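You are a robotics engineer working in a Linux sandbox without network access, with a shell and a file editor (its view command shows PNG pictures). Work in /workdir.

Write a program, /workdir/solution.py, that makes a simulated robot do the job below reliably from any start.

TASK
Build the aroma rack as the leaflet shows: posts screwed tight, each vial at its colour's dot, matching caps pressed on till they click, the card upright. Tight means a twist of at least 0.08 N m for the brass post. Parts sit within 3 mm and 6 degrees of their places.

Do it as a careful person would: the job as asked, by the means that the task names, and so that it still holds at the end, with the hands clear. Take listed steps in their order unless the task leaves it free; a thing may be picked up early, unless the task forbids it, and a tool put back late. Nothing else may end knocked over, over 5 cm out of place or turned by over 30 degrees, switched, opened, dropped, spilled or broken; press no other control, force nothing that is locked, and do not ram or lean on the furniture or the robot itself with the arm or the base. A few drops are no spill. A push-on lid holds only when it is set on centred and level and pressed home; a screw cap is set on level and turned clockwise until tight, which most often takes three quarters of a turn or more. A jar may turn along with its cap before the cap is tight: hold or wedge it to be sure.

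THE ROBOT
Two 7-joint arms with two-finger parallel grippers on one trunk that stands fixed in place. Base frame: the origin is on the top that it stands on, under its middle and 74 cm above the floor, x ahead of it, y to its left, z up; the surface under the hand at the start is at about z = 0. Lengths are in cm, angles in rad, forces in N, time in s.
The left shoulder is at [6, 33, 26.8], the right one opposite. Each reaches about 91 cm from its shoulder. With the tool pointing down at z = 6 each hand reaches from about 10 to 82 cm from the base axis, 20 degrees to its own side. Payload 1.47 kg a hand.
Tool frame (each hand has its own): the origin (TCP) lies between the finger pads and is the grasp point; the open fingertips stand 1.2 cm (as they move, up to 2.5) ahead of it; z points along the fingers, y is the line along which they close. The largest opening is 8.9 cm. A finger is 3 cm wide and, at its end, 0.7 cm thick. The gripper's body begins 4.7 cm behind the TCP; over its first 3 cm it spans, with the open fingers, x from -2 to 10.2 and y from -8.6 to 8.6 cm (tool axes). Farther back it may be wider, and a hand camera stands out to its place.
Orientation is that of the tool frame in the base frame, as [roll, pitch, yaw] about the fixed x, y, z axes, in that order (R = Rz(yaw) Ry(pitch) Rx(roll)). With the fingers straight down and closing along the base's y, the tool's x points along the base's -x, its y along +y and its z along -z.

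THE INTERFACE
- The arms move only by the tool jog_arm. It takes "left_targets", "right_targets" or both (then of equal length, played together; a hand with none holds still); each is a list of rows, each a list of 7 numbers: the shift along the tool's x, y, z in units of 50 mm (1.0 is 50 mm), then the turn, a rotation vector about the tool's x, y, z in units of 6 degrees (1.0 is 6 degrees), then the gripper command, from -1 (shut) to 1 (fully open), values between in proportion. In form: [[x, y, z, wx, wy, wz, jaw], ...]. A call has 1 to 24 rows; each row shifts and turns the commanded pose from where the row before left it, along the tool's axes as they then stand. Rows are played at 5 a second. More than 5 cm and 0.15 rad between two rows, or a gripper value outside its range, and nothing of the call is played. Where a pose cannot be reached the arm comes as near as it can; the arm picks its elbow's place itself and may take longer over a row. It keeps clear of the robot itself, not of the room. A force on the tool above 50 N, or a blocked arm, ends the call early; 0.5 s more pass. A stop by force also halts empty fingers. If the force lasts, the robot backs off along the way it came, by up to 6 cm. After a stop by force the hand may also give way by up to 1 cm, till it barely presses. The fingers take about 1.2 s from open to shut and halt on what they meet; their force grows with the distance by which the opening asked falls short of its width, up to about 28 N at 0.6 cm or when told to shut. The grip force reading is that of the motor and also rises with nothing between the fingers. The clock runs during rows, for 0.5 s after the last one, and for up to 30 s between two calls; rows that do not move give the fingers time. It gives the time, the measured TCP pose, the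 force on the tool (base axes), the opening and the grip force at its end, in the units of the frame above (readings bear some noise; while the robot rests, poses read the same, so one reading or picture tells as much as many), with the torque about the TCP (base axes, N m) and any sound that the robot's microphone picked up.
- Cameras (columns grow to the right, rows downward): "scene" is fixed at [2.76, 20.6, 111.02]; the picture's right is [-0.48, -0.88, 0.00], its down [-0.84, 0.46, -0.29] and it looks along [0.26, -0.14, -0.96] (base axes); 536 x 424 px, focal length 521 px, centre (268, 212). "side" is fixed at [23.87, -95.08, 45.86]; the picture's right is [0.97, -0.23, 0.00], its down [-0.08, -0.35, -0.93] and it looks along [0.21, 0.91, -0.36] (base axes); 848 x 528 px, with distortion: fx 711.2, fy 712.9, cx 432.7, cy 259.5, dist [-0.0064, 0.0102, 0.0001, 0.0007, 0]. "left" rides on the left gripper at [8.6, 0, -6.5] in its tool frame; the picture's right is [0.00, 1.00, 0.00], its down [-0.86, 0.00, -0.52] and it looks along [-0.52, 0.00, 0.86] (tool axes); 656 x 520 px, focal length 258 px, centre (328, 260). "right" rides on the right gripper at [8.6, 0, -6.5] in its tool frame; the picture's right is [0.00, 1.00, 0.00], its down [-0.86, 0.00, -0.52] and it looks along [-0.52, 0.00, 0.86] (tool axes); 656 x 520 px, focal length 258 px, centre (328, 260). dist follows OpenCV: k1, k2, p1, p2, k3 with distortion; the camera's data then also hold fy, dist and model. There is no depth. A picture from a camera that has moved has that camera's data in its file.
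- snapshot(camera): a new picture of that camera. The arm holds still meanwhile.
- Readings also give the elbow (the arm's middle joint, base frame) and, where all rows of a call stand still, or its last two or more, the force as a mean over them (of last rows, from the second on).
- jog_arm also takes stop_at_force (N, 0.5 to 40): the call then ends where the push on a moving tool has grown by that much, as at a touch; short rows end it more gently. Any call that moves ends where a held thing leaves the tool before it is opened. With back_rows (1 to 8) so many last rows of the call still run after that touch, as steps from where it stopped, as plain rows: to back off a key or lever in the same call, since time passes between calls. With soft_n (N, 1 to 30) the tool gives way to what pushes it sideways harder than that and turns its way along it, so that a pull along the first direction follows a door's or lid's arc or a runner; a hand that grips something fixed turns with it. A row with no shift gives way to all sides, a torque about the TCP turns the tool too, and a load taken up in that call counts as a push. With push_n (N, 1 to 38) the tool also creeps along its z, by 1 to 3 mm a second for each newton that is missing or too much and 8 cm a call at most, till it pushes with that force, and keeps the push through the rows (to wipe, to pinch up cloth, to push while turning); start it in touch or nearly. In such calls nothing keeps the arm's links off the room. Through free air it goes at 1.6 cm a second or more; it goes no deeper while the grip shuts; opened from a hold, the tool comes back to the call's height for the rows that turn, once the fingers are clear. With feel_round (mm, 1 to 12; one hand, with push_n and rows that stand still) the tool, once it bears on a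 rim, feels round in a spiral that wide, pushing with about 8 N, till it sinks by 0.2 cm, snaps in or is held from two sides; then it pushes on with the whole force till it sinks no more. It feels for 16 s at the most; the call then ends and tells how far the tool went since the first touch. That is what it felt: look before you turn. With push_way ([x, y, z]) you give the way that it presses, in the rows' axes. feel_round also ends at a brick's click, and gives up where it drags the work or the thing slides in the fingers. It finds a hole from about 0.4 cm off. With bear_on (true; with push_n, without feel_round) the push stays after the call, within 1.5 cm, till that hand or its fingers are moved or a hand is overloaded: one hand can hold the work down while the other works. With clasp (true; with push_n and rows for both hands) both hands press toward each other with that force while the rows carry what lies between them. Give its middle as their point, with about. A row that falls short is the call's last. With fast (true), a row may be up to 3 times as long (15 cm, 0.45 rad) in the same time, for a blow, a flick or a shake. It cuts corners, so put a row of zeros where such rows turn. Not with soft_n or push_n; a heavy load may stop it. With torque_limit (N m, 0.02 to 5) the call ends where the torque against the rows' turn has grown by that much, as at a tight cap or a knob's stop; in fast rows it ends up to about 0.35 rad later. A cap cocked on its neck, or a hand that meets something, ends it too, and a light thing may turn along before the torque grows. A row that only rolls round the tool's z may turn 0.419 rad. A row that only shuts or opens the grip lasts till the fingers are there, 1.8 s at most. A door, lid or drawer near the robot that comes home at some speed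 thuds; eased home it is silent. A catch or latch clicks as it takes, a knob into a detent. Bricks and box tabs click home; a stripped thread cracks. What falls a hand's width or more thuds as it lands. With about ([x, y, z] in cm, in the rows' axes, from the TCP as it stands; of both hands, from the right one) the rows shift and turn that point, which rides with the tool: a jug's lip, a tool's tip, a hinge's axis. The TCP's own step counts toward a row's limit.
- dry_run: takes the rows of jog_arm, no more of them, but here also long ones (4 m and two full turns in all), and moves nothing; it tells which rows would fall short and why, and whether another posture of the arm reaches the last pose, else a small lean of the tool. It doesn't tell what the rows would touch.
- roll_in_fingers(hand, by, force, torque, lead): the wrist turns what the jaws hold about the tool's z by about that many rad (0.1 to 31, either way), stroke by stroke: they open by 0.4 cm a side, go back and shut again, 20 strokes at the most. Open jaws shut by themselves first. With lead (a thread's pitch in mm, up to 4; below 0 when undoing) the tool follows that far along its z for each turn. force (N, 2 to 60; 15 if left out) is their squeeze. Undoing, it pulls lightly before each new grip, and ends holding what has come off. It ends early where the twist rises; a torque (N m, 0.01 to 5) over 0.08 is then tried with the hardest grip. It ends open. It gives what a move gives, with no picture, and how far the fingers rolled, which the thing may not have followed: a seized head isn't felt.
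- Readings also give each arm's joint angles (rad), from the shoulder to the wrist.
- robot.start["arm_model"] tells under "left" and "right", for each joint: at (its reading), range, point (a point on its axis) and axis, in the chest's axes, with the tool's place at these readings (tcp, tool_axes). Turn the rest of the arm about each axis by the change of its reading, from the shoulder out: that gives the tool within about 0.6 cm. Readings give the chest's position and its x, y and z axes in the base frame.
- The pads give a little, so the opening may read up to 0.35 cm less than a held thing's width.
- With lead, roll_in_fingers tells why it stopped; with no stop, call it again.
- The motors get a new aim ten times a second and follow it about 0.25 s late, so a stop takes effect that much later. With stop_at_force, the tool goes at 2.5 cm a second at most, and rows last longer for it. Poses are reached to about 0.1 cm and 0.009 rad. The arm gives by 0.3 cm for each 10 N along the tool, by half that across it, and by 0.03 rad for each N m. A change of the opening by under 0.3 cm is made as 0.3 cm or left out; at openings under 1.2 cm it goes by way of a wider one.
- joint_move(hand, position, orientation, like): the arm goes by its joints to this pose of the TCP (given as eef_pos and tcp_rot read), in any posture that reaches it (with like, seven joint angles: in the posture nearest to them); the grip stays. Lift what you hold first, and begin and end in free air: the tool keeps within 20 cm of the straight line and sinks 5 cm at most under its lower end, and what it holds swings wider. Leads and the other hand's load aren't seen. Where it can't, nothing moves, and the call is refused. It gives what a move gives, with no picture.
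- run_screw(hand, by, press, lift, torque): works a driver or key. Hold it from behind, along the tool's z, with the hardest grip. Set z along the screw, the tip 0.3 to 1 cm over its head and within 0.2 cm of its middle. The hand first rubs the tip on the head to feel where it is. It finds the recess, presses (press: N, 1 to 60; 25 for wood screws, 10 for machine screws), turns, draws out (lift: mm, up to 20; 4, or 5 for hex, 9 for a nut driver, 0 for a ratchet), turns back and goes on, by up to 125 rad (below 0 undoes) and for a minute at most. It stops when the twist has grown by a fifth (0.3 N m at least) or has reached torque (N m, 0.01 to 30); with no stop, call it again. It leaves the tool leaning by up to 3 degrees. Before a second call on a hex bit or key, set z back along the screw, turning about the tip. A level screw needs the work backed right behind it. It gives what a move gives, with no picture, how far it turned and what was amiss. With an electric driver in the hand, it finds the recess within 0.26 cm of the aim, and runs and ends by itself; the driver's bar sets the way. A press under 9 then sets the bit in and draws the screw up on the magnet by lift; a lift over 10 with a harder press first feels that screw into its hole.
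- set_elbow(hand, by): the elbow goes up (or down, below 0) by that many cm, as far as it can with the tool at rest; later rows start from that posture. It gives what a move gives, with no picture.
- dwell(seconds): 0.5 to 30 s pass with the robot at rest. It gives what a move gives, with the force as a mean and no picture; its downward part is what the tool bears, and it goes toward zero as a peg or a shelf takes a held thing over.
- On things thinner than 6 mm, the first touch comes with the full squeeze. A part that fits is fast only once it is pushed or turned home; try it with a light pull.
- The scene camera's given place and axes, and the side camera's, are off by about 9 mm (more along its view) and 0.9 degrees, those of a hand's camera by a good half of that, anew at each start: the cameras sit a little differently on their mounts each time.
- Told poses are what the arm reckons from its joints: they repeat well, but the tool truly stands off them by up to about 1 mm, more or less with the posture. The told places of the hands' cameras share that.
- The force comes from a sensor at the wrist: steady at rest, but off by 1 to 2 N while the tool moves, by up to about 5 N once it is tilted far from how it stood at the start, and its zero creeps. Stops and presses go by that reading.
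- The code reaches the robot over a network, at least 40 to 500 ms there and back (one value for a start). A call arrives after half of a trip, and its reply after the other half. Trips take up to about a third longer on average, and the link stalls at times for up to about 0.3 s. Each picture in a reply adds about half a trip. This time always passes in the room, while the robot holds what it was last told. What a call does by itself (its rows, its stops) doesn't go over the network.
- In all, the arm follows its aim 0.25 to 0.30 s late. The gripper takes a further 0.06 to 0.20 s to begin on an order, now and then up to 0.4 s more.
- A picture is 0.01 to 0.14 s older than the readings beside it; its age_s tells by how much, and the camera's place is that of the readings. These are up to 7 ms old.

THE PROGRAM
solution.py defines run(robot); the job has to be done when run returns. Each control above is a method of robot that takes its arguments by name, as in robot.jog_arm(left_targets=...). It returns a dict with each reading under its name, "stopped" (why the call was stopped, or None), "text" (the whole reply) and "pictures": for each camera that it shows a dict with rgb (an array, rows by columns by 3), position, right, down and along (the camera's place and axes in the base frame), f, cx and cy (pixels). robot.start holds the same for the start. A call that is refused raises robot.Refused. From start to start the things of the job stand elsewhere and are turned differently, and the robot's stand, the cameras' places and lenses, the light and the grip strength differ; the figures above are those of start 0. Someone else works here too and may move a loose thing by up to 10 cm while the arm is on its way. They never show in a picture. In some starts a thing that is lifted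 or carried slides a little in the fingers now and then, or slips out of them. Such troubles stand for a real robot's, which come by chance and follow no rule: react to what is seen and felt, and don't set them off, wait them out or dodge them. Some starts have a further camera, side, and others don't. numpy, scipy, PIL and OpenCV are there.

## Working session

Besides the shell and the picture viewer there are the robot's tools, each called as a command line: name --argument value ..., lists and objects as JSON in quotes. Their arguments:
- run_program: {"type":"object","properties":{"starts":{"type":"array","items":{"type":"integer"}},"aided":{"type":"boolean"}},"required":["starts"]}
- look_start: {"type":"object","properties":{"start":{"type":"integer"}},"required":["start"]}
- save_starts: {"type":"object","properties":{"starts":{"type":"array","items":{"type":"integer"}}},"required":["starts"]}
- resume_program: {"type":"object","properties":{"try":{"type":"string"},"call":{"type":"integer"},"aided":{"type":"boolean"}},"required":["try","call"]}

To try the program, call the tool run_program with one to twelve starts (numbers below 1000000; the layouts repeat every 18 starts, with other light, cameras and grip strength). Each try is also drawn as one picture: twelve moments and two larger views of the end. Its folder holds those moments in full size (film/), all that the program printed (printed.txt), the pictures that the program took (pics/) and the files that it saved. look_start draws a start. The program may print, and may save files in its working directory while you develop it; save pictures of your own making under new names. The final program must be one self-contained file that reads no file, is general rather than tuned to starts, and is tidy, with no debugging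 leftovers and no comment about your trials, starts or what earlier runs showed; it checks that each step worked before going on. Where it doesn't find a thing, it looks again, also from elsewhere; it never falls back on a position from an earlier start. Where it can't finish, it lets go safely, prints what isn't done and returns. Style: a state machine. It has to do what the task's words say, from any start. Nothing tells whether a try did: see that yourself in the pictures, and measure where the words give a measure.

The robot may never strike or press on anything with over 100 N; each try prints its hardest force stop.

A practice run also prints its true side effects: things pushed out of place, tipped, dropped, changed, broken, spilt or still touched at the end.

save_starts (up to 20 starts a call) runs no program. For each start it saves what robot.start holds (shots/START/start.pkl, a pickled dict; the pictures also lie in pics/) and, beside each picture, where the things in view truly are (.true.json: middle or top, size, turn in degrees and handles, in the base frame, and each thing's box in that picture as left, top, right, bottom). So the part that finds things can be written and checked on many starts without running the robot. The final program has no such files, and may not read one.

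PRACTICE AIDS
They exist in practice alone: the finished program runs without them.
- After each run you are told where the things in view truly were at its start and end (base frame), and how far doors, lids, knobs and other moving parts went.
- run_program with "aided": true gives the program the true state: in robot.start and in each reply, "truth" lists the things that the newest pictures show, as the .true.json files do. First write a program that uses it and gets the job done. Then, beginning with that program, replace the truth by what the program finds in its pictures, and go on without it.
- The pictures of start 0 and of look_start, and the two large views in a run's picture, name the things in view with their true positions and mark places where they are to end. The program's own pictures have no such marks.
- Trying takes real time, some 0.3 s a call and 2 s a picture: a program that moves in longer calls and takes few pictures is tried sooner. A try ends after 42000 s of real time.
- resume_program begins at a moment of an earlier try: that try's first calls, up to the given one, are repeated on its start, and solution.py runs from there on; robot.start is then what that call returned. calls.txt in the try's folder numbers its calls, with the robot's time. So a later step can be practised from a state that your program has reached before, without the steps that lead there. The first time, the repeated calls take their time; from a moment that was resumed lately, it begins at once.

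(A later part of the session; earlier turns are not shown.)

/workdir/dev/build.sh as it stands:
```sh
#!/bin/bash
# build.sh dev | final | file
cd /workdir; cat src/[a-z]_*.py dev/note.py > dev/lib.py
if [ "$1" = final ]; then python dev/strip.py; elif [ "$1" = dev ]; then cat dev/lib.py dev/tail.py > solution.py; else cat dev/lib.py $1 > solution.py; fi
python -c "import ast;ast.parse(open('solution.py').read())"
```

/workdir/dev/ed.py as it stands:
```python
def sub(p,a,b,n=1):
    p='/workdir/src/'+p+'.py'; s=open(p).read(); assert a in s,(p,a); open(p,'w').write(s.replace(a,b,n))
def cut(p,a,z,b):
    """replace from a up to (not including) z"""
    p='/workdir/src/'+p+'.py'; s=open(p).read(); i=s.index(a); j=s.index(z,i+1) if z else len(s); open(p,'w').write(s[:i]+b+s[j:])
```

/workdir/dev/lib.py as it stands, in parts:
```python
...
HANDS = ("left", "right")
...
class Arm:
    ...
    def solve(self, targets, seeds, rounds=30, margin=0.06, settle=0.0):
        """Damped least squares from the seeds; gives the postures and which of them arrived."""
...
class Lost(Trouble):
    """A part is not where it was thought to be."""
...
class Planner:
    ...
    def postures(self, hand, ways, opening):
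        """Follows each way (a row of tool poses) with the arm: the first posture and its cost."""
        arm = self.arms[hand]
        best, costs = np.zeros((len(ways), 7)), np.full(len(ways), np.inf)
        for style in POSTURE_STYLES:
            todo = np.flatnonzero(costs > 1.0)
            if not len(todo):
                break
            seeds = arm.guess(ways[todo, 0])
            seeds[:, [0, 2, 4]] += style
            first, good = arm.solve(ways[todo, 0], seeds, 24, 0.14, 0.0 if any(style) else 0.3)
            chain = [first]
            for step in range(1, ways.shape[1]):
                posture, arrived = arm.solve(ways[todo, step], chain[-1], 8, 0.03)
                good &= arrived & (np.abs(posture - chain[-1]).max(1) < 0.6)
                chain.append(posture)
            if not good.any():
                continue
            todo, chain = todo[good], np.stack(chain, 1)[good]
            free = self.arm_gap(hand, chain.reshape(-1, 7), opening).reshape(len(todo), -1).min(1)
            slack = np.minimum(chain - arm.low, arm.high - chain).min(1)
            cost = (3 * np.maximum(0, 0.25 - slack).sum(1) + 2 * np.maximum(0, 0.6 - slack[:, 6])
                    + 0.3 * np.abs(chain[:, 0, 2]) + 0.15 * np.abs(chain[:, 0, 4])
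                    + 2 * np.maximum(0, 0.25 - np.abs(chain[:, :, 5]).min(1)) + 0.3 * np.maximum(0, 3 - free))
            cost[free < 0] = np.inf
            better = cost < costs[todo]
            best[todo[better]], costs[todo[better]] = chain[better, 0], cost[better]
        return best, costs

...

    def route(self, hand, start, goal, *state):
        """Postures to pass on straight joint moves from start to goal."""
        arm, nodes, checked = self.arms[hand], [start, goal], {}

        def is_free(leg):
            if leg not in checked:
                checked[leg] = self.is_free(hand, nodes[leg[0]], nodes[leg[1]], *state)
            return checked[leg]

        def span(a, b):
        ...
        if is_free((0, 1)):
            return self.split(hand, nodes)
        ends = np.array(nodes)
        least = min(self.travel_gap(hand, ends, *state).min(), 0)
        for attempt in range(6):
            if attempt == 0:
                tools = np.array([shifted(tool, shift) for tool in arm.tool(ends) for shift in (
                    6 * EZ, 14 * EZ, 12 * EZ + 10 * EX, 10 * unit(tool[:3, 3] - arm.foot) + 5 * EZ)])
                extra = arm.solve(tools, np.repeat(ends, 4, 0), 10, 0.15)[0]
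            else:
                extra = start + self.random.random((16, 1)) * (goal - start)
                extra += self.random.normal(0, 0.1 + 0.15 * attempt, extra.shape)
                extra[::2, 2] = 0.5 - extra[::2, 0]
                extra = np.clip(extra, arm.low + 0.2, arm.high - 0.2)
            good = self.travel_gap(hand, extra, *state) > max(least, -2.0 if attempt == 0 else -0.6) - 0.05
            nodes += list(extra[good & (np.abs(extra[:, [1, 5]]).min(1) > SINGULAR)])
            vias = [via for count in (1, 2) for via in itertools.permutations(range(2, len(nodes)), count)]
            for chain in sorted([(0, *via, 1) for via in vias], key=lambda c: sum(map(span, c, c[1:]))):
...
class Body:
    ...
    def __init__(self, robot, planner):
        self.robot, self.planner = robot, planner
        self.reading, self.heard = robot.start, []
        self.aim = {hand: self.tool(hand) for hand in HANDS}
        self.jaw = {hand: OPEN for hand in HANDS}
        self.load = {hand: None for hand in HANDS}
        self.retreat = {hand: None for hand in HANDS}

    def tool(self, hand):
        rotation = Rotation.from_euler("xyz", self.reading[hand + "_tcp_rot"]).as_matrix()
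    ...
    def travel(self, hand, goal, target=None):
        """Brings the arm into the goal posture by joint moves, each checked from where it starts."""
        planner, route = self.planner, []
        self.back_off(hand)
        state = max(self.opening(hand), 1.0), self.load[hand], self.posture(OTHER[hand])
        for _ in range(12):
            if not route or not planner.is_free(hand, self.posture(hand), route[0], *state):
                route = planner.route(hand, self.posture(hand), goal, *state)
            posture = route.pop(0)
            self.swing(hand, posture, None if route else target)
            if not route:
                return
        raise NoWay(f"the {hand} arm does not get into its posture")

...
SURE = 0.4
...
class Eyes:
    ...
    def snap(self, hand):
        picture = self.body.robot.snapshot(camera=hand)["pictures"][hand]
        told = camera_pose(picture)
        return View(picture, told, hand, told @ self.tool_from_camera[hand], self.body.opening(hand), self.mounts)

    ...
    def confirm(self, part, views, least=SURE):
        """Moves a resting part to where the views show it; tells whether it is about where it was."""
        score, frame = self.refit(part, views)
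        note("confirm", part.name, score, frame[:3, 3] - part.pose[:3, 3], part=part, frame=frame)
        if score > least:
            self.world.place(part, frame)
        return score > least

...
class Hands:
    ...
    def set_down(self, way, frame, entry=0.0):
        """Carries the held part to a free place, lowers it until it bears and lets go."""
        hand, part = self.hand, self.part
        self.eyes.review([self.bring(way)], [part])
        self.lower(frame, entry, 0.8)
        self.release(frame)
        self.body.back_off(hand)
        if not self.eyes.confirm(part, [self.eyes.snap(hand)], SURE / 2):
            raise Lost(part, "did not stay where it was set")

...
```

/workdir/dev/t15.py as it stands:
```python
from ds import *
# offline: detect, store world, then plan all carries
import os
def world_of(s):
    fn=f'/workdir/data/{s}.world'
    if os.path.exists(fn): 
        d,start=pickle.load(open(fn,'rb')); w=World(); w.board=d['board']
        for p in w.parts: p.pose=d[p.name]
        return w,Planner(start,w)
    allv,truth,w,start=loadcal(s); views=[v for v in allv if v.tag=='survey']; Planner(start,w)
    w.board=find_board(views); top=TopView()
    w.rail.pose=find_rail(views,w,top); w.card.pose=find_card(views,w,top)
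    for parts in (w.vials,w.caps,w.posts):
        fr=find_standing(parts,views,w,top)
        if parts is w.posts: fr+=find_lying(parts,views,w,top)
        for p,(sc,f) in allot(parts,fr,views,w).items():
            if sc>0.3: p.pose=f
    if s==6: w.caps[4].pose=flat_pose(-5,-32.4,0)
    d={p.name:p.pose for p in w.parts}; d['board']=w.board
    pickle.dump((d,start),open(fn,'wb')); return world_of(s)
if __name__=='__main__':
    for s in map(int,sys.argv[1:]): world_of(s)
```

```bash
cd /workdir/dev; cat > /tmp/e1.py <<'EOF'
from ed import *
sub('j_hands','''        if not self.eyes.confirm(part, [self.eyes.snap(hand)], SURE / 2):
            raise Lost(part, "did not stay where it was set")''','''        if not self.eyes.confirm(part, [self.eyes.snap(hand)]):
            raise Lost(part, "did not stay where it was set")''')
sub('d_plan','''                    + 2 * np.maximum(0, 0.25 - np.abs(chain[:, :, 5]).min(1)) + 0.3 * np.maximum(0, 3 - free))
''','''                    + 2 * np.maximum(0, 0.25 - np.abs(chain[:, :, 5]).min(1))
                    + 0.3 * np.maximum(0, 3 - free) + 3 * (free < 0.55))
''')
sub('d_plan','''    def route(self, hand, start, goal, *state):
        """Postures to pass on straight joint moves from start to goal."""''','''    def route(self, hand, start, goal, trail, *state):
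        """Postures to pass on straight joint moves from start to goal; the trail is how the arm came to the start."""''')
sub('d_plan','''                extra = arm.solve(tools, np.repeat(ends, 4, 0), 10, 0.15)[0]
''','''                extra = np.vstack([arm.solve(tools, np.repeat(ends, 4, 0), 10, 0.15)[0], *trail[-3:]])
''')
sub('e_body','''        self.retreat = {hand: None for hand in HANDS}
''','''        self.retreat = {hand: None for hand in HANDS}
        self.trail = {hand: [] for hand in HANDS}
''')
sub('e_body','''                route = planner.route(hand, self.posture(hand), goal, *state)
            posture = route.pop(0)
''','''                route = planner.route(hand, self.posture(hand), goal, self.trail[hand], *state)
            posture = route.pop(0)
            self.trail[hand].append(self.posture(hand))
''')
EOF
python /tmp/e1.py 2>&1 || PYTHONPATH=. python /tmp/e1.py; grep -n "\.route(" ../src/*.py *.py | grep -v "^lib.py\|^sol_"; cat t24.py; cat ds.py; cat ../src/i_grip.py
```

```text
Traceback (most recent call last):
  File "/tmp/e1.py", line 1, in <module>
    from ed import *
ModuleNotFoundError: No module named 'ed'
../src/e_body.py:117:                route = planner.route(hand, self.posture(hand), goal, self.trail[hand], *state)
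t19.py:6:print(pl.route('left',q2[0],PARKED,OPEN,None,PARKED))
t25.py:9:            try: print(pl.route('right',np.array([0.63,-0.58,0,2.58,0.27,1.05,-1.24]),b.posture,g.opening,None,PARKED))
t26.py:10:r=pl.route(h,s['q'][h],c.place.posture,1.55,(part,s['load'][1]),s['q'][OTHER[h]])
t27.py:18:    for q in [s['q'][o]]+pl.route(o,s['q'][o],PARKED,8.9,None,s['q'][h]): print(q,pl.arms[o].tool(q[None])[0][:3,3])
t27.py:19:r=pl.route(h,s['q'][h],c.pick.posture,8.9,None,PARKED)
t33.py:14:    try: print(pl.route(h,*ends,*st))
t4.py:13:        r=pl.route('left',q['left'],PARKED,8.9,None,q['right'])
t4.py:16:        r2=pl.route('right',q['right'],g[0],8.9,None,PARKED)
t4.py:18:        r3=pl.route('left',PARKED,g[0],8.9,None,PARKED) if np.isfinite(c[0]) else []
t47.py:19:            try: print(len(pl.route(h,q,PARKED,st['opening'],None,o)),end=' ')
from t15 import *
def show(c):
    return f"{c.hand[0]}{c.cost:.1f}"
def plan_all(s):
    w,pl=world_of(s); gp=GripPlanner(pl); w.dots=list(COLOURS); t0=time.time(); out=[]
    for p in w.posts:
        if w.is_perched(p):
            seat,c=gp.next_carry(p,w.free_seats(p)); out.append('perched '+(show(c) if c else 'NONE'))
            if c: p.pose=c.place.frame; out.append(str(p.pose[:2,3]))
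    try:
        c=gp.base_carry()
        out.append('base '+(show(c) if c else '-'))
        if c: w.set_base(c.place.frame)
    except Trouble as t: out.append(str(t).upper())
    for p in w.parts[1:]:
        o=p.name.replace(' ','')[:1]+p.kind[0]+':'
        for k in range(4):
            try: seat,c=gp.next_carry(p,w.free_seats(p))
            except Trouble as t: c=None
            if c is None: o+="NONE"; seat=w.free_seats(p)[0]; break
            o+=show(c)+('' if seat is not None else '>')
            if seat is not None: break
            p.pose=c.place.frame
        if seat is None: o+="LOOP"; seat=w.free_seats(p)[0]
        p.seat=seat; p.pose=w.base.pose@seat; out.append(o)
    print(s,' '.join(out),round(time.time()-t0),'s',flush=True)
if __name__=='__main__':
    for s in map(int,sys.argv[1:]): plan_all(s)
import sys,pickle,time; sys.path.insert(0,'/workdir/dev')
from lib import *
from viz import tile
np.set_printoptions(precision=2,suppress=True,linewidth=220)
ALL=list(range(18))+[108,115]
def load(s):
    d=pickle.load(open(f'/workdir/data/{s}.pkl','rb')); mounts={h:np.eye(4) for h in HANDS}; views=[]
    for l in d['log']:
        p=dict(l['pic']); p['rgb']=cv2.imdecode(p['rgb'],1)
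        v=View(p,camera_pose(p),l['cam'],l['tool'],l['opening'],mounts); v.tag=l['tag']; v.raw=p['rgb']; views.append(v)
    return views,d['truth'],d['start']
def get(truth,name): return [t for t in truth if name in t['name']]
def draw(v,items,scale=2,crop=None,hiders=()):
    im=cv2.resize(np.ascontiguousarray(v.raw[:,:,::-1]),None,fx=scale,fy=scale,interpolation=cv2.INTER_CUBIC)
    allp=[]
    for o,f in items:
        P,T=o.seen(f,v,hiders)
        for u in v.project(P):
            allp.append(u); cv2.circle(im,tuple(np.round(((u+0.5)*scale-0.5)*16).astype(int)),14,(0,255,0),-1,cv2.LINE_AA,4)
    if crop is not None:
        c=(v.project(np.array(crop[0],float))+0.5)*scale
        im=cv2.getRectSubPix(im,(crop[1],crop[1] if len(crop)<3 else crop[2]),tuple(map(float,np.round(c))))
    return im
def vortho(v,frame,xr,yr,res=0.02,grid=1):
    import viz
    return viz.ortho(v.raw,frame[:3,3],frame[:3,0],frame[:3,1],xr,yr,res,grid,pr=v.project)
def loadcal(s):
    views,truth,start=load(s); m,F=pickle.load(open(f'/workdir/data/{s}.cal','rb')); views[0].mounts.update(m)
    w=World(); b=get(truth,'board')[0]; w.board=flat_pose(*b['centre'][:2],0,(b['yaw']+90)*DEG); w.base.pose=F
    return views,truth,w,start
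import glob
def states(run):
    d=sorted(glob.glob('/workdir/runs/'+run+'*'))[0]; out={}
    with open(d+'/state.pkl','rb') as f:
        while True:
            try: s=pickle.load(f)
            except EOFError: break
            out[s['n']]=s
    return out
def view_of(s,mounts=None):
    p=dict(s['pic']); p['rgb']=cv2.imdecode(p['rgb'],1); told=camera_pose(p)
    v=View(p,told,s['hand'],told@s['tfc'],s['opening'],mounts or s['mounts']); v.raw=p['rgb']; return v
def world_at(s):
    w=World(); w.board=s['board']; pl=Planner(pickle.load(open('/workdir/data/3.world','rb'))[1],w)
    for p in w.parts: p.pose=s['poses'][p.name]; p.seat=s['seats'][p.name]
    return w,pl
def eyes_of(w):
    e=Eyes.__new__(Eyes); e.world=w; return e
def tname(p): return {'vial': NAMES.get(p.colour), 'cap': p.colour}.get(p.kind, p.kind)
def terr(p,truth):
    ts=[t for t in truth if tname(p) in t['name']]
    if p.pose is None or not ts: return None
    c=middle_of(p); t=min(ts,key=lambda t:length(c-t['centre'])); return c-t['centre'],tilt(p.pose)/DEG-t['tilt']


# ---------------------------------------------------------------------------------------------
# Choosing grips
# ---------------------------------------------------------------------------------------------

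WIDTHS = {"base": BASE[1], "rail": RAIL[1], "card": CARD[1], "post": 2 * POST_RADIUS, "vial": 2 * VIAL_RADIUS,
          "cap": 2 * CAP_RADIUS}
PAD_HALF, PAD_LENGTH = 1.5, 3.0

Grip = namedtuple("Grip", "cost tool width opening")
Way = namedtuple("Way", "cost frame tool rise posture")
Carry = namedtuple("Carry", "cost hand grip pick place")


def with_plays(cost, tips, rotation, width):
    """A grip with the fingertips' middle at tips: approached wide open, and barely open for tight places."""
    tool = pose(tips - rotation[:, 2] * reach_of_tips(width), rotation)
    return [Grip(cost + extra, tool, width, min(OPEN, width + 2 * play)) for play, extra in ((0.8, 0.0), (0.3, 0.9))]


def end_grips(kind, lowest, pitches, short=0.0):
    """Grips from above the upper end of a round part, down to that height and so far short of its axis."""
    grips = []
    for pitch in pitches:
        rotation, lean = tool_down(0, pitch * DEG), abs(math.sin(pitch * DEG))
        tips = EZ * (lowest + PAD_HALF * lean) + EX * np.sign(rotation[0, 2]) * (1.3 * lean - short)
        grips += with_plays(abs(pitch) / 20 + 2 * short, tips, rotation, WIDTHS[kind])
    return grips


def side_grips(kind, heights, pitches, best_pitch):
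    """Grips across a round part, centred at the heights, no deeper than they can be while it lies."""
    grips, axis = [], np.outer(np.arange(-4, 4, 0.05), EZ)
    for (rank, height), pitch, less in itertools.product(enumerate(heights), pitches, (0.0, 0.22)):
        for rotation in (tool_down(0, pitch * DEG), tool_down(0, -pitch * DEG)):
            depth = min(1.0, WIDTHS[kind] / 2 - 0.16) - less - PAD_HALF * abs(math.cos(pitch * DEG))
            tips = EX * np.sign(rotation[0, 2]) * depth
            local = (axis - tips) @ rotation
            held = axis[(np.abs(local[:, 0]) < PAD_HALF) & (local[:, 2] < 0) & (local[:, 2] > -PAD_LENGTH)]
            cost = 0.3 * rank + abs(pitch - best_pitch) / 25 + 5 * less
            grips += with_plays(cost, tips + height * EZ - held.mean(0), rotation, WIDTHS[kind])
    return grips


def tipping_grips(frame):
    """Grips on a cap, upright in the frame, whose fingertips clear the ground both as it stands and as it lies."""
    grips = []
    for rank, pitch in enumerate(symmetric(60, 66, 53, 46)):
        rotation, angle = tool_down(0, pitch * DEG), abs(pitch * DEG)
        tips = (np.sign(rotation[0, 2]) * (CAP_RADIUS - 0.22 - PAD_HALF * math.cos(angle)), 0, 0.22 + PAD_HALF * math.sin(angle))
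        grips += with_plays(0.5 + 0.15 * rank, apply(frame, tips), frame[:3, :3] @ rotation, WIDTHS["cap"])
    return grips


def lengthwise_grips(kind):
    """Grips on both ends of a round part that lies; they serve where its sides cannot be reached."""
    grips = []
    for (shift, depth, cost), sense in itertools.product(((0, 0.6, 1.5), (1.0, 0.45, 2), (-1.0, 0.45, 2)), (1, -1)):
        rotation = np.column_stack([sense * EY, sense * EZ, EX])
        grips += with_plays(cost, np.array([depth, shift, HEIGHTS[kind] / 2]), rotation, HEIGHTS[kind])
    return grips if HEIGHTS[kind] < OPEN - 1 else []


def flat_grips(kind, lowest, offsets, pitches, extra=0.0):
    """Grips from above across the width of the base, the rail or the card."""
    grips = []
    for (rank, x), pitch, yaw in itertools.product(enumerate(offsets), pitches, (0, math.pi)):
        tips = np.array([x, 0, lowest + PAD_HALF * abs(math.sin(pitch * DEG))])
        grips += with_plays(extra + abs(pitch) / 20 + 0.3 * rank, tips, tool_down(yaw, pitch * DEG), WIDTHS[kind])
    return grips


def symmetries(kind, angles=range(0, 360, 15)):
    angles = angles if kind in PAINTED else (0, 180) if kind == "rail" else (0,)
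    return np.array([flat_pose(0, 0, 0, angle * DEG) for angle in angles])


def spun_level(frame):
    """The pose of a round part that lies, turned about its axis so that its y is level."""
    across = unit(np.cross(EZ, frame[:3, 2]))
    return pose(frame[:3, 3], np.column_stack([np.cross(across, frame[:3, 2]), across, frame[:3, 2]]))


def symmetric(*angles):
    return [sign * angle for angle in angles for sign in ((1, -1) if angle else (1,))]


BASE_OFFSETS = (1, 3, -1, 5, -3, 7, -5)
# Grips with which a part goes into its seat, and for round parts those to stand it up or lay it down.
SEAT_GRIPS = {
    "base": flat_grips("base", 0.4, BASE_OFFSETS, symmetric(0, 15, 30))
    + flat_grips("base", 1.12, BASE_OFFSETS, symmetric(0, 15), 1.5),
    "rail": flat_grips("rail", 0.16, symmetric(0, 2.2, 4.4, 6.6), (0,)),
    "card": flat_grips("card", 5.5, (0,), symmetric(0, 15, 30)),
    "post": end_grips("post", 1.7, (0,)),
    "vial": end_grips("vial", 7.0, symmetric(0, 15, 30)),
    "cap": end_grips("cap", 0.25, (0,))}
STAND_GRIPS = {
    "post": end_grips("post", 1.7, symmetric(0, 15, 30, 45)) + side_grips("post", (3.2, 2.4), (65, 50, 78), 65),
    "vial": end_grips("vial", 6.0, symmetric(0, 15, 30, 45)) + side_grips("vial", (6.0, 7.0, 5.0, 7.8), (65, 50, 78), 65),
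    "cap": end_grips("cap", 0.25, symmetric(0, 15, 30, 45, 60)) + tipping_grips(np.eye(4))
    + end_grips("cap", 0.2, symmetric(2, 12, 22, 32), 0.9)}
LAY_GRIPS = {kind: side_grips(kind, heights, (90, 75, 105, 60, 120, 45, 135), 90) + lengthwise_grips(kind)
             for kind, heights in (("post", (2.2, 3.3, 1.0)), ("vial", (4.6, 3.6, 5.6, 2.6, 6.6, 1.6, 7.6)), ("cap", (0.85,)))}
LAY_GRIPS["cap"] += tipping_grips(pose(CAP_HEIGHT * EZ, turn(EY * math.pi)))
DETOUR = 2.5


class GripPlanner:
    """Finds a hand and a grip with which a part can be both taken and set where it has to go."""

    def __init__(self, planner):
        self.planner, self.world = planner, planner.world
        self.avoid, self.failures = [], Counter()

    def shun(self, part, carry, way):
        """Makes a way that has failed, and the hand that tried it, dearer for later plans."""
        self.avoid.append(way.tool)
        self.failures[part, carry.hand] += 1

    def rise(self, part, frame):
        """How far over this pose the hand, with the part or without, is clear of the things around."""
        middle = middle_of(part, frame)
        around = {"base": 22, "rail": 17}.get(part.kind, 9)
        tops = [solid.frame[2, 3] + solid.extent[2] for solid in self.world.things([part])
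                if solid.distance(np.array([*middle[:2], solid.frame[2, 3]])) < around]
        return max([6.0] + [top + 2.8 - min(frame[2, 3], middle[2]) for top in tops])

    def squeeze(self, part, tools, grip, least=0.14):
        """What it costs that the hand comes near things on its way down to the tools; inf if too near."""
        costs = 5 * np.abs(tools[:, 2, 1])
        costs[(np.abs(tools[:, 2, 1]) > 0.4) | (tools[:, 2, 2] > -0.15)] = np.inf
        for failed in self.avoid:
            costs += 1.5 * (np.abs(tools - failed)[:, :3].max(1) < (0.3, 0.3, 0.3, 0.6)).all(1)
        for width, heights in ((grip.width, (0,)), (grip.opening, (0,)), (grip.opening, (0, 1, 2.2, 3.5, 5, 7))):
            todo = np.flatnonzero(costs < np.inf)
            if len(todo):
                line = np.stack([shifted(tools[todo], height * EZ) for height in heights], 1)
                ground, others = (gaps.min(1) for gaps in self.planner.hand_gaps(line, width, [part]))
                costs[todo] += np.where((ground > least - 0.06) & (others > least), 2 * np.maximum(0, 0.7 - others) ** 2, np.inf)
        return costs

    def open_ways(self, part, places, grip, facing=None):
        """The ways down to the places, given as (cost, pose), on which the hand has room."""
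        ways = []
        for cost, frame in places:
            if part.kind in PAINTED and is_lying(frame):
                frames = spun_level(frame) @ symmetries(part.kind, np.add.outer((0, 180), (0, 7, -7, 15, -15)).ravel())
            else:
                frames = frame @ symmetries(part.kind)
            tools, rise = frames @ grip.tool, self.rise(part, frame)
            costs = cost + self.squeeze(part, tools, grip)
            if facing is not None:
                costs += 0.1 * np.clip(((tools[:, :3, 3] - facing) * tools[:, :3, 0])[:, :2].sum(1), 0, 12)
            ways += [Way(*way, rise, None) for way in zip(costs, frames, tools) if way[0] < np.inf]
        return sorted(ways, key=lambda way: way.cost)[:60]

    def best_way(self, hand, ways, opening):
        lines = np.array([[shifted(way.tool, share * way.rise * EZ) for share in (1, 0.5, 0)] for way in ways])
        postures, costs = self.planner.postures(hand, lines, opening)
        costs += [way.cost for way in ways]
        best = int(np.argmin(costs))
        return ways[best]._replace(cost=costs[best], posture=postures[best])

    def carry(self, part, goals, grips, facing=None):
        """The cheapest carry of the part to one of the goals, given as (cost, pose); None if there is none."""
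        best = None
        for grip in sorted(grips, key=lambda grip: grip.cost):
            if best is not None and best.cost < grip.cost + 0.6:
                break
            picks = self.open_ways(part, [(0.0, part.pose)], grip)
            places = self.open_ways(part, goals, grip, facing) if picks else []
            for hand in HANDS if places else ():
                pick = self.best_way(hand, picks, grip.opening)
                if pick.cost < np.inf:
                    place = self.best_way(hand, places, grip.opening)
                    cost = grip.cost + pick.cost + place.cost + 0.5 * self.failures[part, hand]
                    if cost < (np.inf if best is None else best.cost):
                        best = Carry(cost, hand, grip, pick, place)
        return best

    def room_for(self, part, frames, margin):
        """The gap, up to the margin, that the part would have to other things at each of the poses."""
        return clearance(self.world.things([part]) + self.world.frame + self.world.room(),
                         place_spheres(frames, COVERS[part.kind]), margin)

    def stands(self, part, near, count=3):
        """Free places on the board, as (cost, pose), to stand a round part on; close to the point is cheap."""
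        world = self.world
        frames = world.board @ np.array([flat_pose(x, y, BOARD_TOP) for x in range(-12, 13, 2) for y in range(-34, 35, 2)])
        points = frames[:, :3, 3]
        costs = 0.01 * np.linalg.norm(points - near, axis=1) + 0.4 * (6 - self.room_for(part, frames, 6.0))
        costs += 0.03 * np.abs(points[:, 0] - 35) + 0.02 * np.maximum(0, np.abs(points[:, 1]) - 20)
        chosen = []
        for index in np.argsort(costs):
            if len(chosen) < count and all(length(points[index] - points[other]) > 7 for other in chosen):
                chosen.append(index)
        return [(costs[index] - costs.min(), frames[index]) for index in chosen]

    def couches(self, part, near):
        """Free places, as (cost, pose), to lay a round part down on."""
        radius, half = PAINTED[part.kind][0], HEIGHTS[part.kind] / 2
        return [(cost, axis_pose(frame[:3, 3] + radius * EZ - half * level(yaw), level(yaw)))
                for cost, frame in self.stands(part, near, 2) for yaw in np.arange(0, 360, 45) * DEG]

    def bed_costs(self, frames):
        """How ill each pose suits the base: it has to lie wholly on the board, clear of things and in easy reach."""
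        corners = place_spheres(frames, sphere_grid((-19, 19), (-3.9, 3.9), (0,), 0))[..., :3]
        gaps, rows = self.room_for(self.world.base, frames, 4.0), frames @ (ROW_X, 0, 0, 1)
        swept = place_spheres(frames, sphere_grid((ROW_X - PIN_HOLE_X, ROW_X + PIN_HOLE_X), (ROW_Y,), (9.5,), 5.5))
        gaps = np.minimum(gaps, 4 * clearance(self.world.things([self.world.base]) + self.world.frame, swept, 1.0))
        costs = 0.5 * (4 - gaps) + 0.12 * np.abs(rows[:, 0] - 30) + 0.03 * np.abs(rows[:, 1]) + np.abs(frames[:, 0, 0])
        return np.where(self.world.on_board(corners, 0.3).all(1) & (gaps > 0.8), costs, np.inf)

    def beds(self, count=6):
        """The best places for the base, as (cost, pose)."""
        world = self.world
        yaw = math.copysign(math.pi / 2, heading((inverse(world.board) @ world.base.pose)[:3, 0]))
        frames = world.board @ np.array([flat_pose(x, y, BOARD_TOP, yaw + skew * DEG) for x in range(-11, 11)
                                         for y in range(-12, 13, 2) for skew in symmetric(0, 10, 20)])
        costs = self.bed_costs(frames)
        return [(costs[index], frames[index]) for index in np.argsort(costs)[:count] if costs[index] < np.inf]

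    def base_carry(self):
        """A carry that puts the base flat on the board in easy reach; None if it lies well enough."""
        base, beds = self.world.base, self.beds()
        here = self.bed_costs(base.pose[None])[0] if tilt(base.pose) < 0.7 * DEG else np.inf
        if not beds or here < beds[0][0] + 1.0:
            return None
        carry = self.carry(base, beds, SEAT_GRIPS["base"])
        if carry is None and here == np.inf:
            raise Hopeless("the base cannot be gripped")
        return carry

    def next_carry(self, part, seats):
        """The next carry on the part's way to a seat: that seat, or None for a place in between, and the carry."""
        base, kind, options = self.world.base.pose, part.kind, []
        if part.pose[2, 2] > 0.7:
            for seat in seats:
                carry = self.carry(part, [(0.0, base @ seat)], SEAT_GRIPS[kind], apply(base, (ROW_X, 0, 0)))
                options += [(carry.cost, seat, carry)] if carry else []
        detour = DETOUR if options else 0.0
        if kind in PAINTED:
            near = (part.pose[:3, 3] + apply(base, seats[0][:3, 3])) / 2
            for goals, grips in ((self.stands, STAND_GRIPS), (self.couches, LAY_GRIPS)):
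                if all(option[0] > detour + 0.5 for option in options):
                    carry = self.carry(part, goals(part, near), grips[kind])
                    options += [(carry.cost + detour, None, carry)] if carry else []
                detour += DETOUR
        return min(options, key=lambda option: option[0], default=(0, None, None))[1:]

    def shifts(self, part):
        """Level shifts, as (cost, shift), that would slide a hemmed-in part into the open; the best come first."""
        world, frame = self.world, part.pose
        along = frame[:3, 0] if part.kind == "rail" else frame[:3, 2] if is_lying(frame) else None
        angles = np.arange(0, 360, 30) if along is None else heading(along) / DEG + np.add.outer((0, 180), symmetric(0, 20))
        options = []
        for (rank, angle), far in itertools.product(enumerate(angles.ravel()), (4, 7, 11, 16)):
            path = np.array([shifted(frame, share * far * level(angle * DEG)) for share in np.linspace(0, 1, far + 1)])
            gaps = np.minimum(self.room_for(part, path, 5.0), 5 + 20 * clearance(world.ground(), place_spheres(path, COVERS[part.kind])))
            end = middle_of(part, path[-1])
            if gaps.min() > min(gaps[0], 0) - 0.25 and (TABLE_LOW + 10 < end[:2]).all() and (end[:2] < TABLE_HIGH - 10).all():
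                askew = along is not None and rank % 3 > 0
                options.append((0.12 * far + 0.8 * askew - self.room_for(part, path[-1:], 4.0)[0], far * level(angle * DEG)))
        return sorted(options, key=lambda option: option[0])

    def push(self, part):
        """A stroke of the shut fingertips that slides the part into the open, as a carry; None if there is none."""
        leans = [(pitch, roll) for pitch in symmetric(0, 15, 30) for roll in symmetric(0, 15, 30) if math.hypot(pitch, roll) < 35]
        turns = np.array([pose(rotation=tool_down(yaw * DEG, pitch * DEG, roll * DEG)) for yaw in range(0, 360, 30) for pitch, roll in leans])
        turns = turns @ pose(-reach_of_tips(0.0) * EZ)
        fingers, body = place_spheres(turns, hand_spheres(0.0)), place_spheres(part.pose, COVERS[part.kind])
        turns[:, 2, 3] -= (fingers[..., 2] - fingers[..., 3]).min(1)
        rise, best = self.rise(part, part.pose), None
        for cost, shift in self.shifts(part)[:12]:
            if best is not None and best.cost < cost + 1:
                break
            way = unit(shift)
            *rear, radius = body[np.argmin(body[:, :3] @ way - body[:, 3])]
            tips = rear - (radius + 2.3) * way
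            tips[2] = max(rear[2] - radius, self.world.floor(tips + np.outer((-1.5, 0, 1.5), way)).max()) + 0.28
            starts, stroke = shifted(turns, tips), shift + 1.5 * way
            costs = cost + 4 * (1 + starts[:, 2, 2]) + np.abs(starts[:, :3, 0] @ way)
            steps = [(height * EZ, ()) for height in (0, 1.5, 3, 5, 7)]
            steps += [(share * stroke + height * EZ, [part]) for share in np.linspace(1, 0.1, 10) for height in (0, 4)]
            for step, without in steps:
                todo = np.flatnonzero(costs < np.inf)
                if len(todo):
                    gaps = np.min(self.planner.hand_gaps(shifted(starts[todo], step), 0.0, without), 0)
                    costs[todo[gaps < 0.15]] = np.inf
            todo = np.argsort(costs)[:min(60, np.isfinite(costs).sum())]
            lines = np.stack([shifted(starts[todo], step) for step in (rise * EZ, 0, stroke / 2, stroke, stroke + rise * EZ)], 1)
            for hand in HANDS if len(todo) else ():
                postures, strain = self.planner.postures(hand, lines, 0.0)
                strain += costs[todo] + 0.5 * self.failures[part, hand]
                index = np.argmin(strain)
                if strain[index] < (np.inf if best is None else best.cost):
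                    ways = [Way(0.0, shifted(part.pose, moved), lines[index, row], rise, postures[index])
                            for moved, row in ((0, 1), (shift, 3))]
                    best = Carry(strain[index], hand, Grip(0.0, None, 0.0, 0.0), *ways)
        return best
```

```bash
cd /workdir; dev/build.sh dev; cd dev; sed -i "s/pl.route(h,q,PARKED,st\['opening'\],None,o)/pl.route(h,q,PARKED,[],st['opening'],None,o)/" t47.py; (python t24.py 0 1 2 3 4 5 6 7 8 > /tmp/a.txt 2>&1 &) ; python t24.py 9 10 11 12 13 14 15 16 17 > /tmp/b.txt 2>&1; sleep 20; cat /tmp/a.txt /tmp/b.txt
```

```text
0 perched r2.0 [32.26 15.91] base l1.5 pp:r0.7>r0.5 pp:l1.0 rr:l0.6 rv:l0.6 yv:l0.8 gv:l0.5 pv:l1.3 bv:l0.5 rc:l0.8 yc:l0.8 gc:r0.8 pc:l0.8 bc:l0.8 cc:l1.2 5 s
1 base r3.5 pp:r1.5>l0.9>r0.5 pp:r2.0>l1.0>l0.5 rr:r0.6 rv:r0.5 yv:r0.9 gv:r0.5 pv:r1.5 bv:r0.5 rc:l0.8 yc:l0.8 gc:l0.8 pc:l0.8 bc:l1.3>l0.8 cc:r0.9 9 s
2 perched l1.2 [36.67 -1.72] base - pp:r0.8>r0.5 pp:r2.0>r0.5 rr:l0.6 rv:r0.5 yv:l1.2 gv:l0.5 pv:r1.3 bv:l0.6 rc:l0.9 yc:l0.8 gc:l1.7 pc:r0.8 bc:l0.8 cc:r0.7 4 s
3 perched r4.2 [40.71 18.23] base r2.4 pp:l2.4>r0.5 pp:r0.5 rr:l0.6 rv:r0.5 yv:l1.2 gv:l0.5 pv:r1.4 bv:l0.6 rc:l0.9 yc:l0.8 gc:l0.8 pc:l0.8 bc:l1.3>r0.8 cc:r0.6 18 s
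4 perched r1.3 [ 36.99 -14.35] base r3.0 pp:l2.2>l0.9>r0.5 pp:r0.5 rr:l0.6 rv:r0.5 yv:r0.5 gv:l0.5 pv:r0.5 bv:l0.5 rc:r1.3 yc:l0.8 gc:r0.9 pc:r0.8 bc:l0.8 cc:r0.7 10 s
5 base - pp:l1.7>l0.8>r0.5 pp:r0.6>l0.7>l0.6 rr:r0.6 rv:r0.5 yv:r0.6 gv:l0.6 pv:r0.8 bv:l0.6 rc:r1.6 yc:l0.8 gc:r0.8 pc:r0.8 bc:l1.4>r0.8 cc:r1.3 11 s
6 base l5.2 pp:l2.0>l0.5 pp:r0.7 rr:l0.7 rv:r0.5 yv:r0.7 gv:l0.5 pv:r1.3 bv:r0.5 rc:r1.6 yc:l0.8 gc:r0.8 pc:l0.8 bc:r5.3>l0.8 cc:r1.1 7 s
7 base l2.3 pp:r1.9>l1.0>l0.5 pp:l2.9>r0.9>l0.6 rr:l0.6 rv:r0.5 yv:r0.5 gv:r0.5 pv:r0.5 bv:r0.5 rc:r0.9 yc:r0.8 gc:r0.8 pc:r0.8 bc:r2.1>l0.8 cc:r1.0 12 s
9 perched l0.8 [ 34.66 -13.82] base r1.3 pp:r0.5 pp:r1.5>l0.9>r0.5 rr:l0.8 rv:r0.5 yv:l1.2 gv:l0.5 pv:r1.3 bv:l0.6 rc:l0.8 yc:l0.8 gc:l0.8 pc:r0.8 bc:l1.3>r0.8 cc:r0.6 5 s
10 base l1.4 pp:l1.8>l2.9>r0.5 pp:r2.2>l0.9>l0.5 rr:r0.6 rv:r0.5 yv:l1.2 gv:l0.5 pv:r1.3 bv:l0.6 rc:l0.8 yc:l0.8 gc:r0.8 pc:l0.8 bc:l1.4>l0.8 cc:r0.6 9 s
11 perched r2.0 [39.7  13.25] base r2.4 pp:l1.2>l0.5 pp:r0.5 rr:r1.2 rv:l0.5 yv:r0.5 gv:l0.5 pv:r0.5 bv:l0.5 rc:l0.8 yc:l0.8 gc:r0.8 pc:r0.8 bc:l0.8 cc:r0.6 7 s
12 base - pp:r2.7>r0.5 pp:r0.5>l1.2>l0.6 rr:r0.6 rv:r0.5 yv:r0.6 gv:r0.6 pv:r1.4 bv:l0.6 rc:r1.7 yc:l0.8 gc:r0.8 pc:r0.8 bc:l1.6>r0.8 cc:r1.3 9 s
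13 base r3.8 pp:r1.0>l0.5 pp:r4.0>r2.7>l0.5 rr:r0.6 rv:r0.5 yv:r0.5 gv:l0.5 pv:r0.5 bv:l0.5 rc:l0.8 yc:l0.8 gc:r0.8 pc:r0.8 bc:r1.8 cc:r1.1 7 s
14 perched r3.6 [32.32 17.21] base - pp:l2.2>r0.9>r0.5 pp:r0.5>l0.9>r0.6 rr:r0.6 rv:r0.5 yv:r1.0 gv:r0.6 pv:r1.5 bv:r0.6 rc:l0.9 yc:l0.8 gc:r0.8 pc:r0.8 bc:l1.3>r0.8 cc:r0.8 14 s
15 perched r0.8 [35.72 23.22] base r1.1 pp:r0.5 pp:r0.7>r0.6 rr:r0.5 rv:l0.5 yv:l0.7 gv:l0.5 pv:l1.2 bv:l0.5 rc:l0.8 yc:r0.8 gc:l0.8 pc:l0.8 bc:l0.8 cc:r0.9 3 s
16 base r2.7 pp:r1.7>r1.3>r0.5 pp:l2.3>r1.0>r0.5 rr:r0.6 rv:l0.6 yv:l0.7 gv:l0.5 pv:l1.2 bv:l0.5 rc:l0.8 yc:l0.8 gc:l0.8 pc:r0.8 bc:l0.8 cc:r0.6 6 s
17 perched r2.4 [36.64 -1.86] base - pp:l0.9>r0.5 pp:l1.9>r0.5 rr:r0.6 rv:r0.5 yv:l1.2 gv:r0.5 pv:r1.4 bv:l0.6 rc:l0.9 yc:l0.8 gc:l0.8 pc:l0.8 bc:l1.4>r0.8 cc:r0.7 7 s
```

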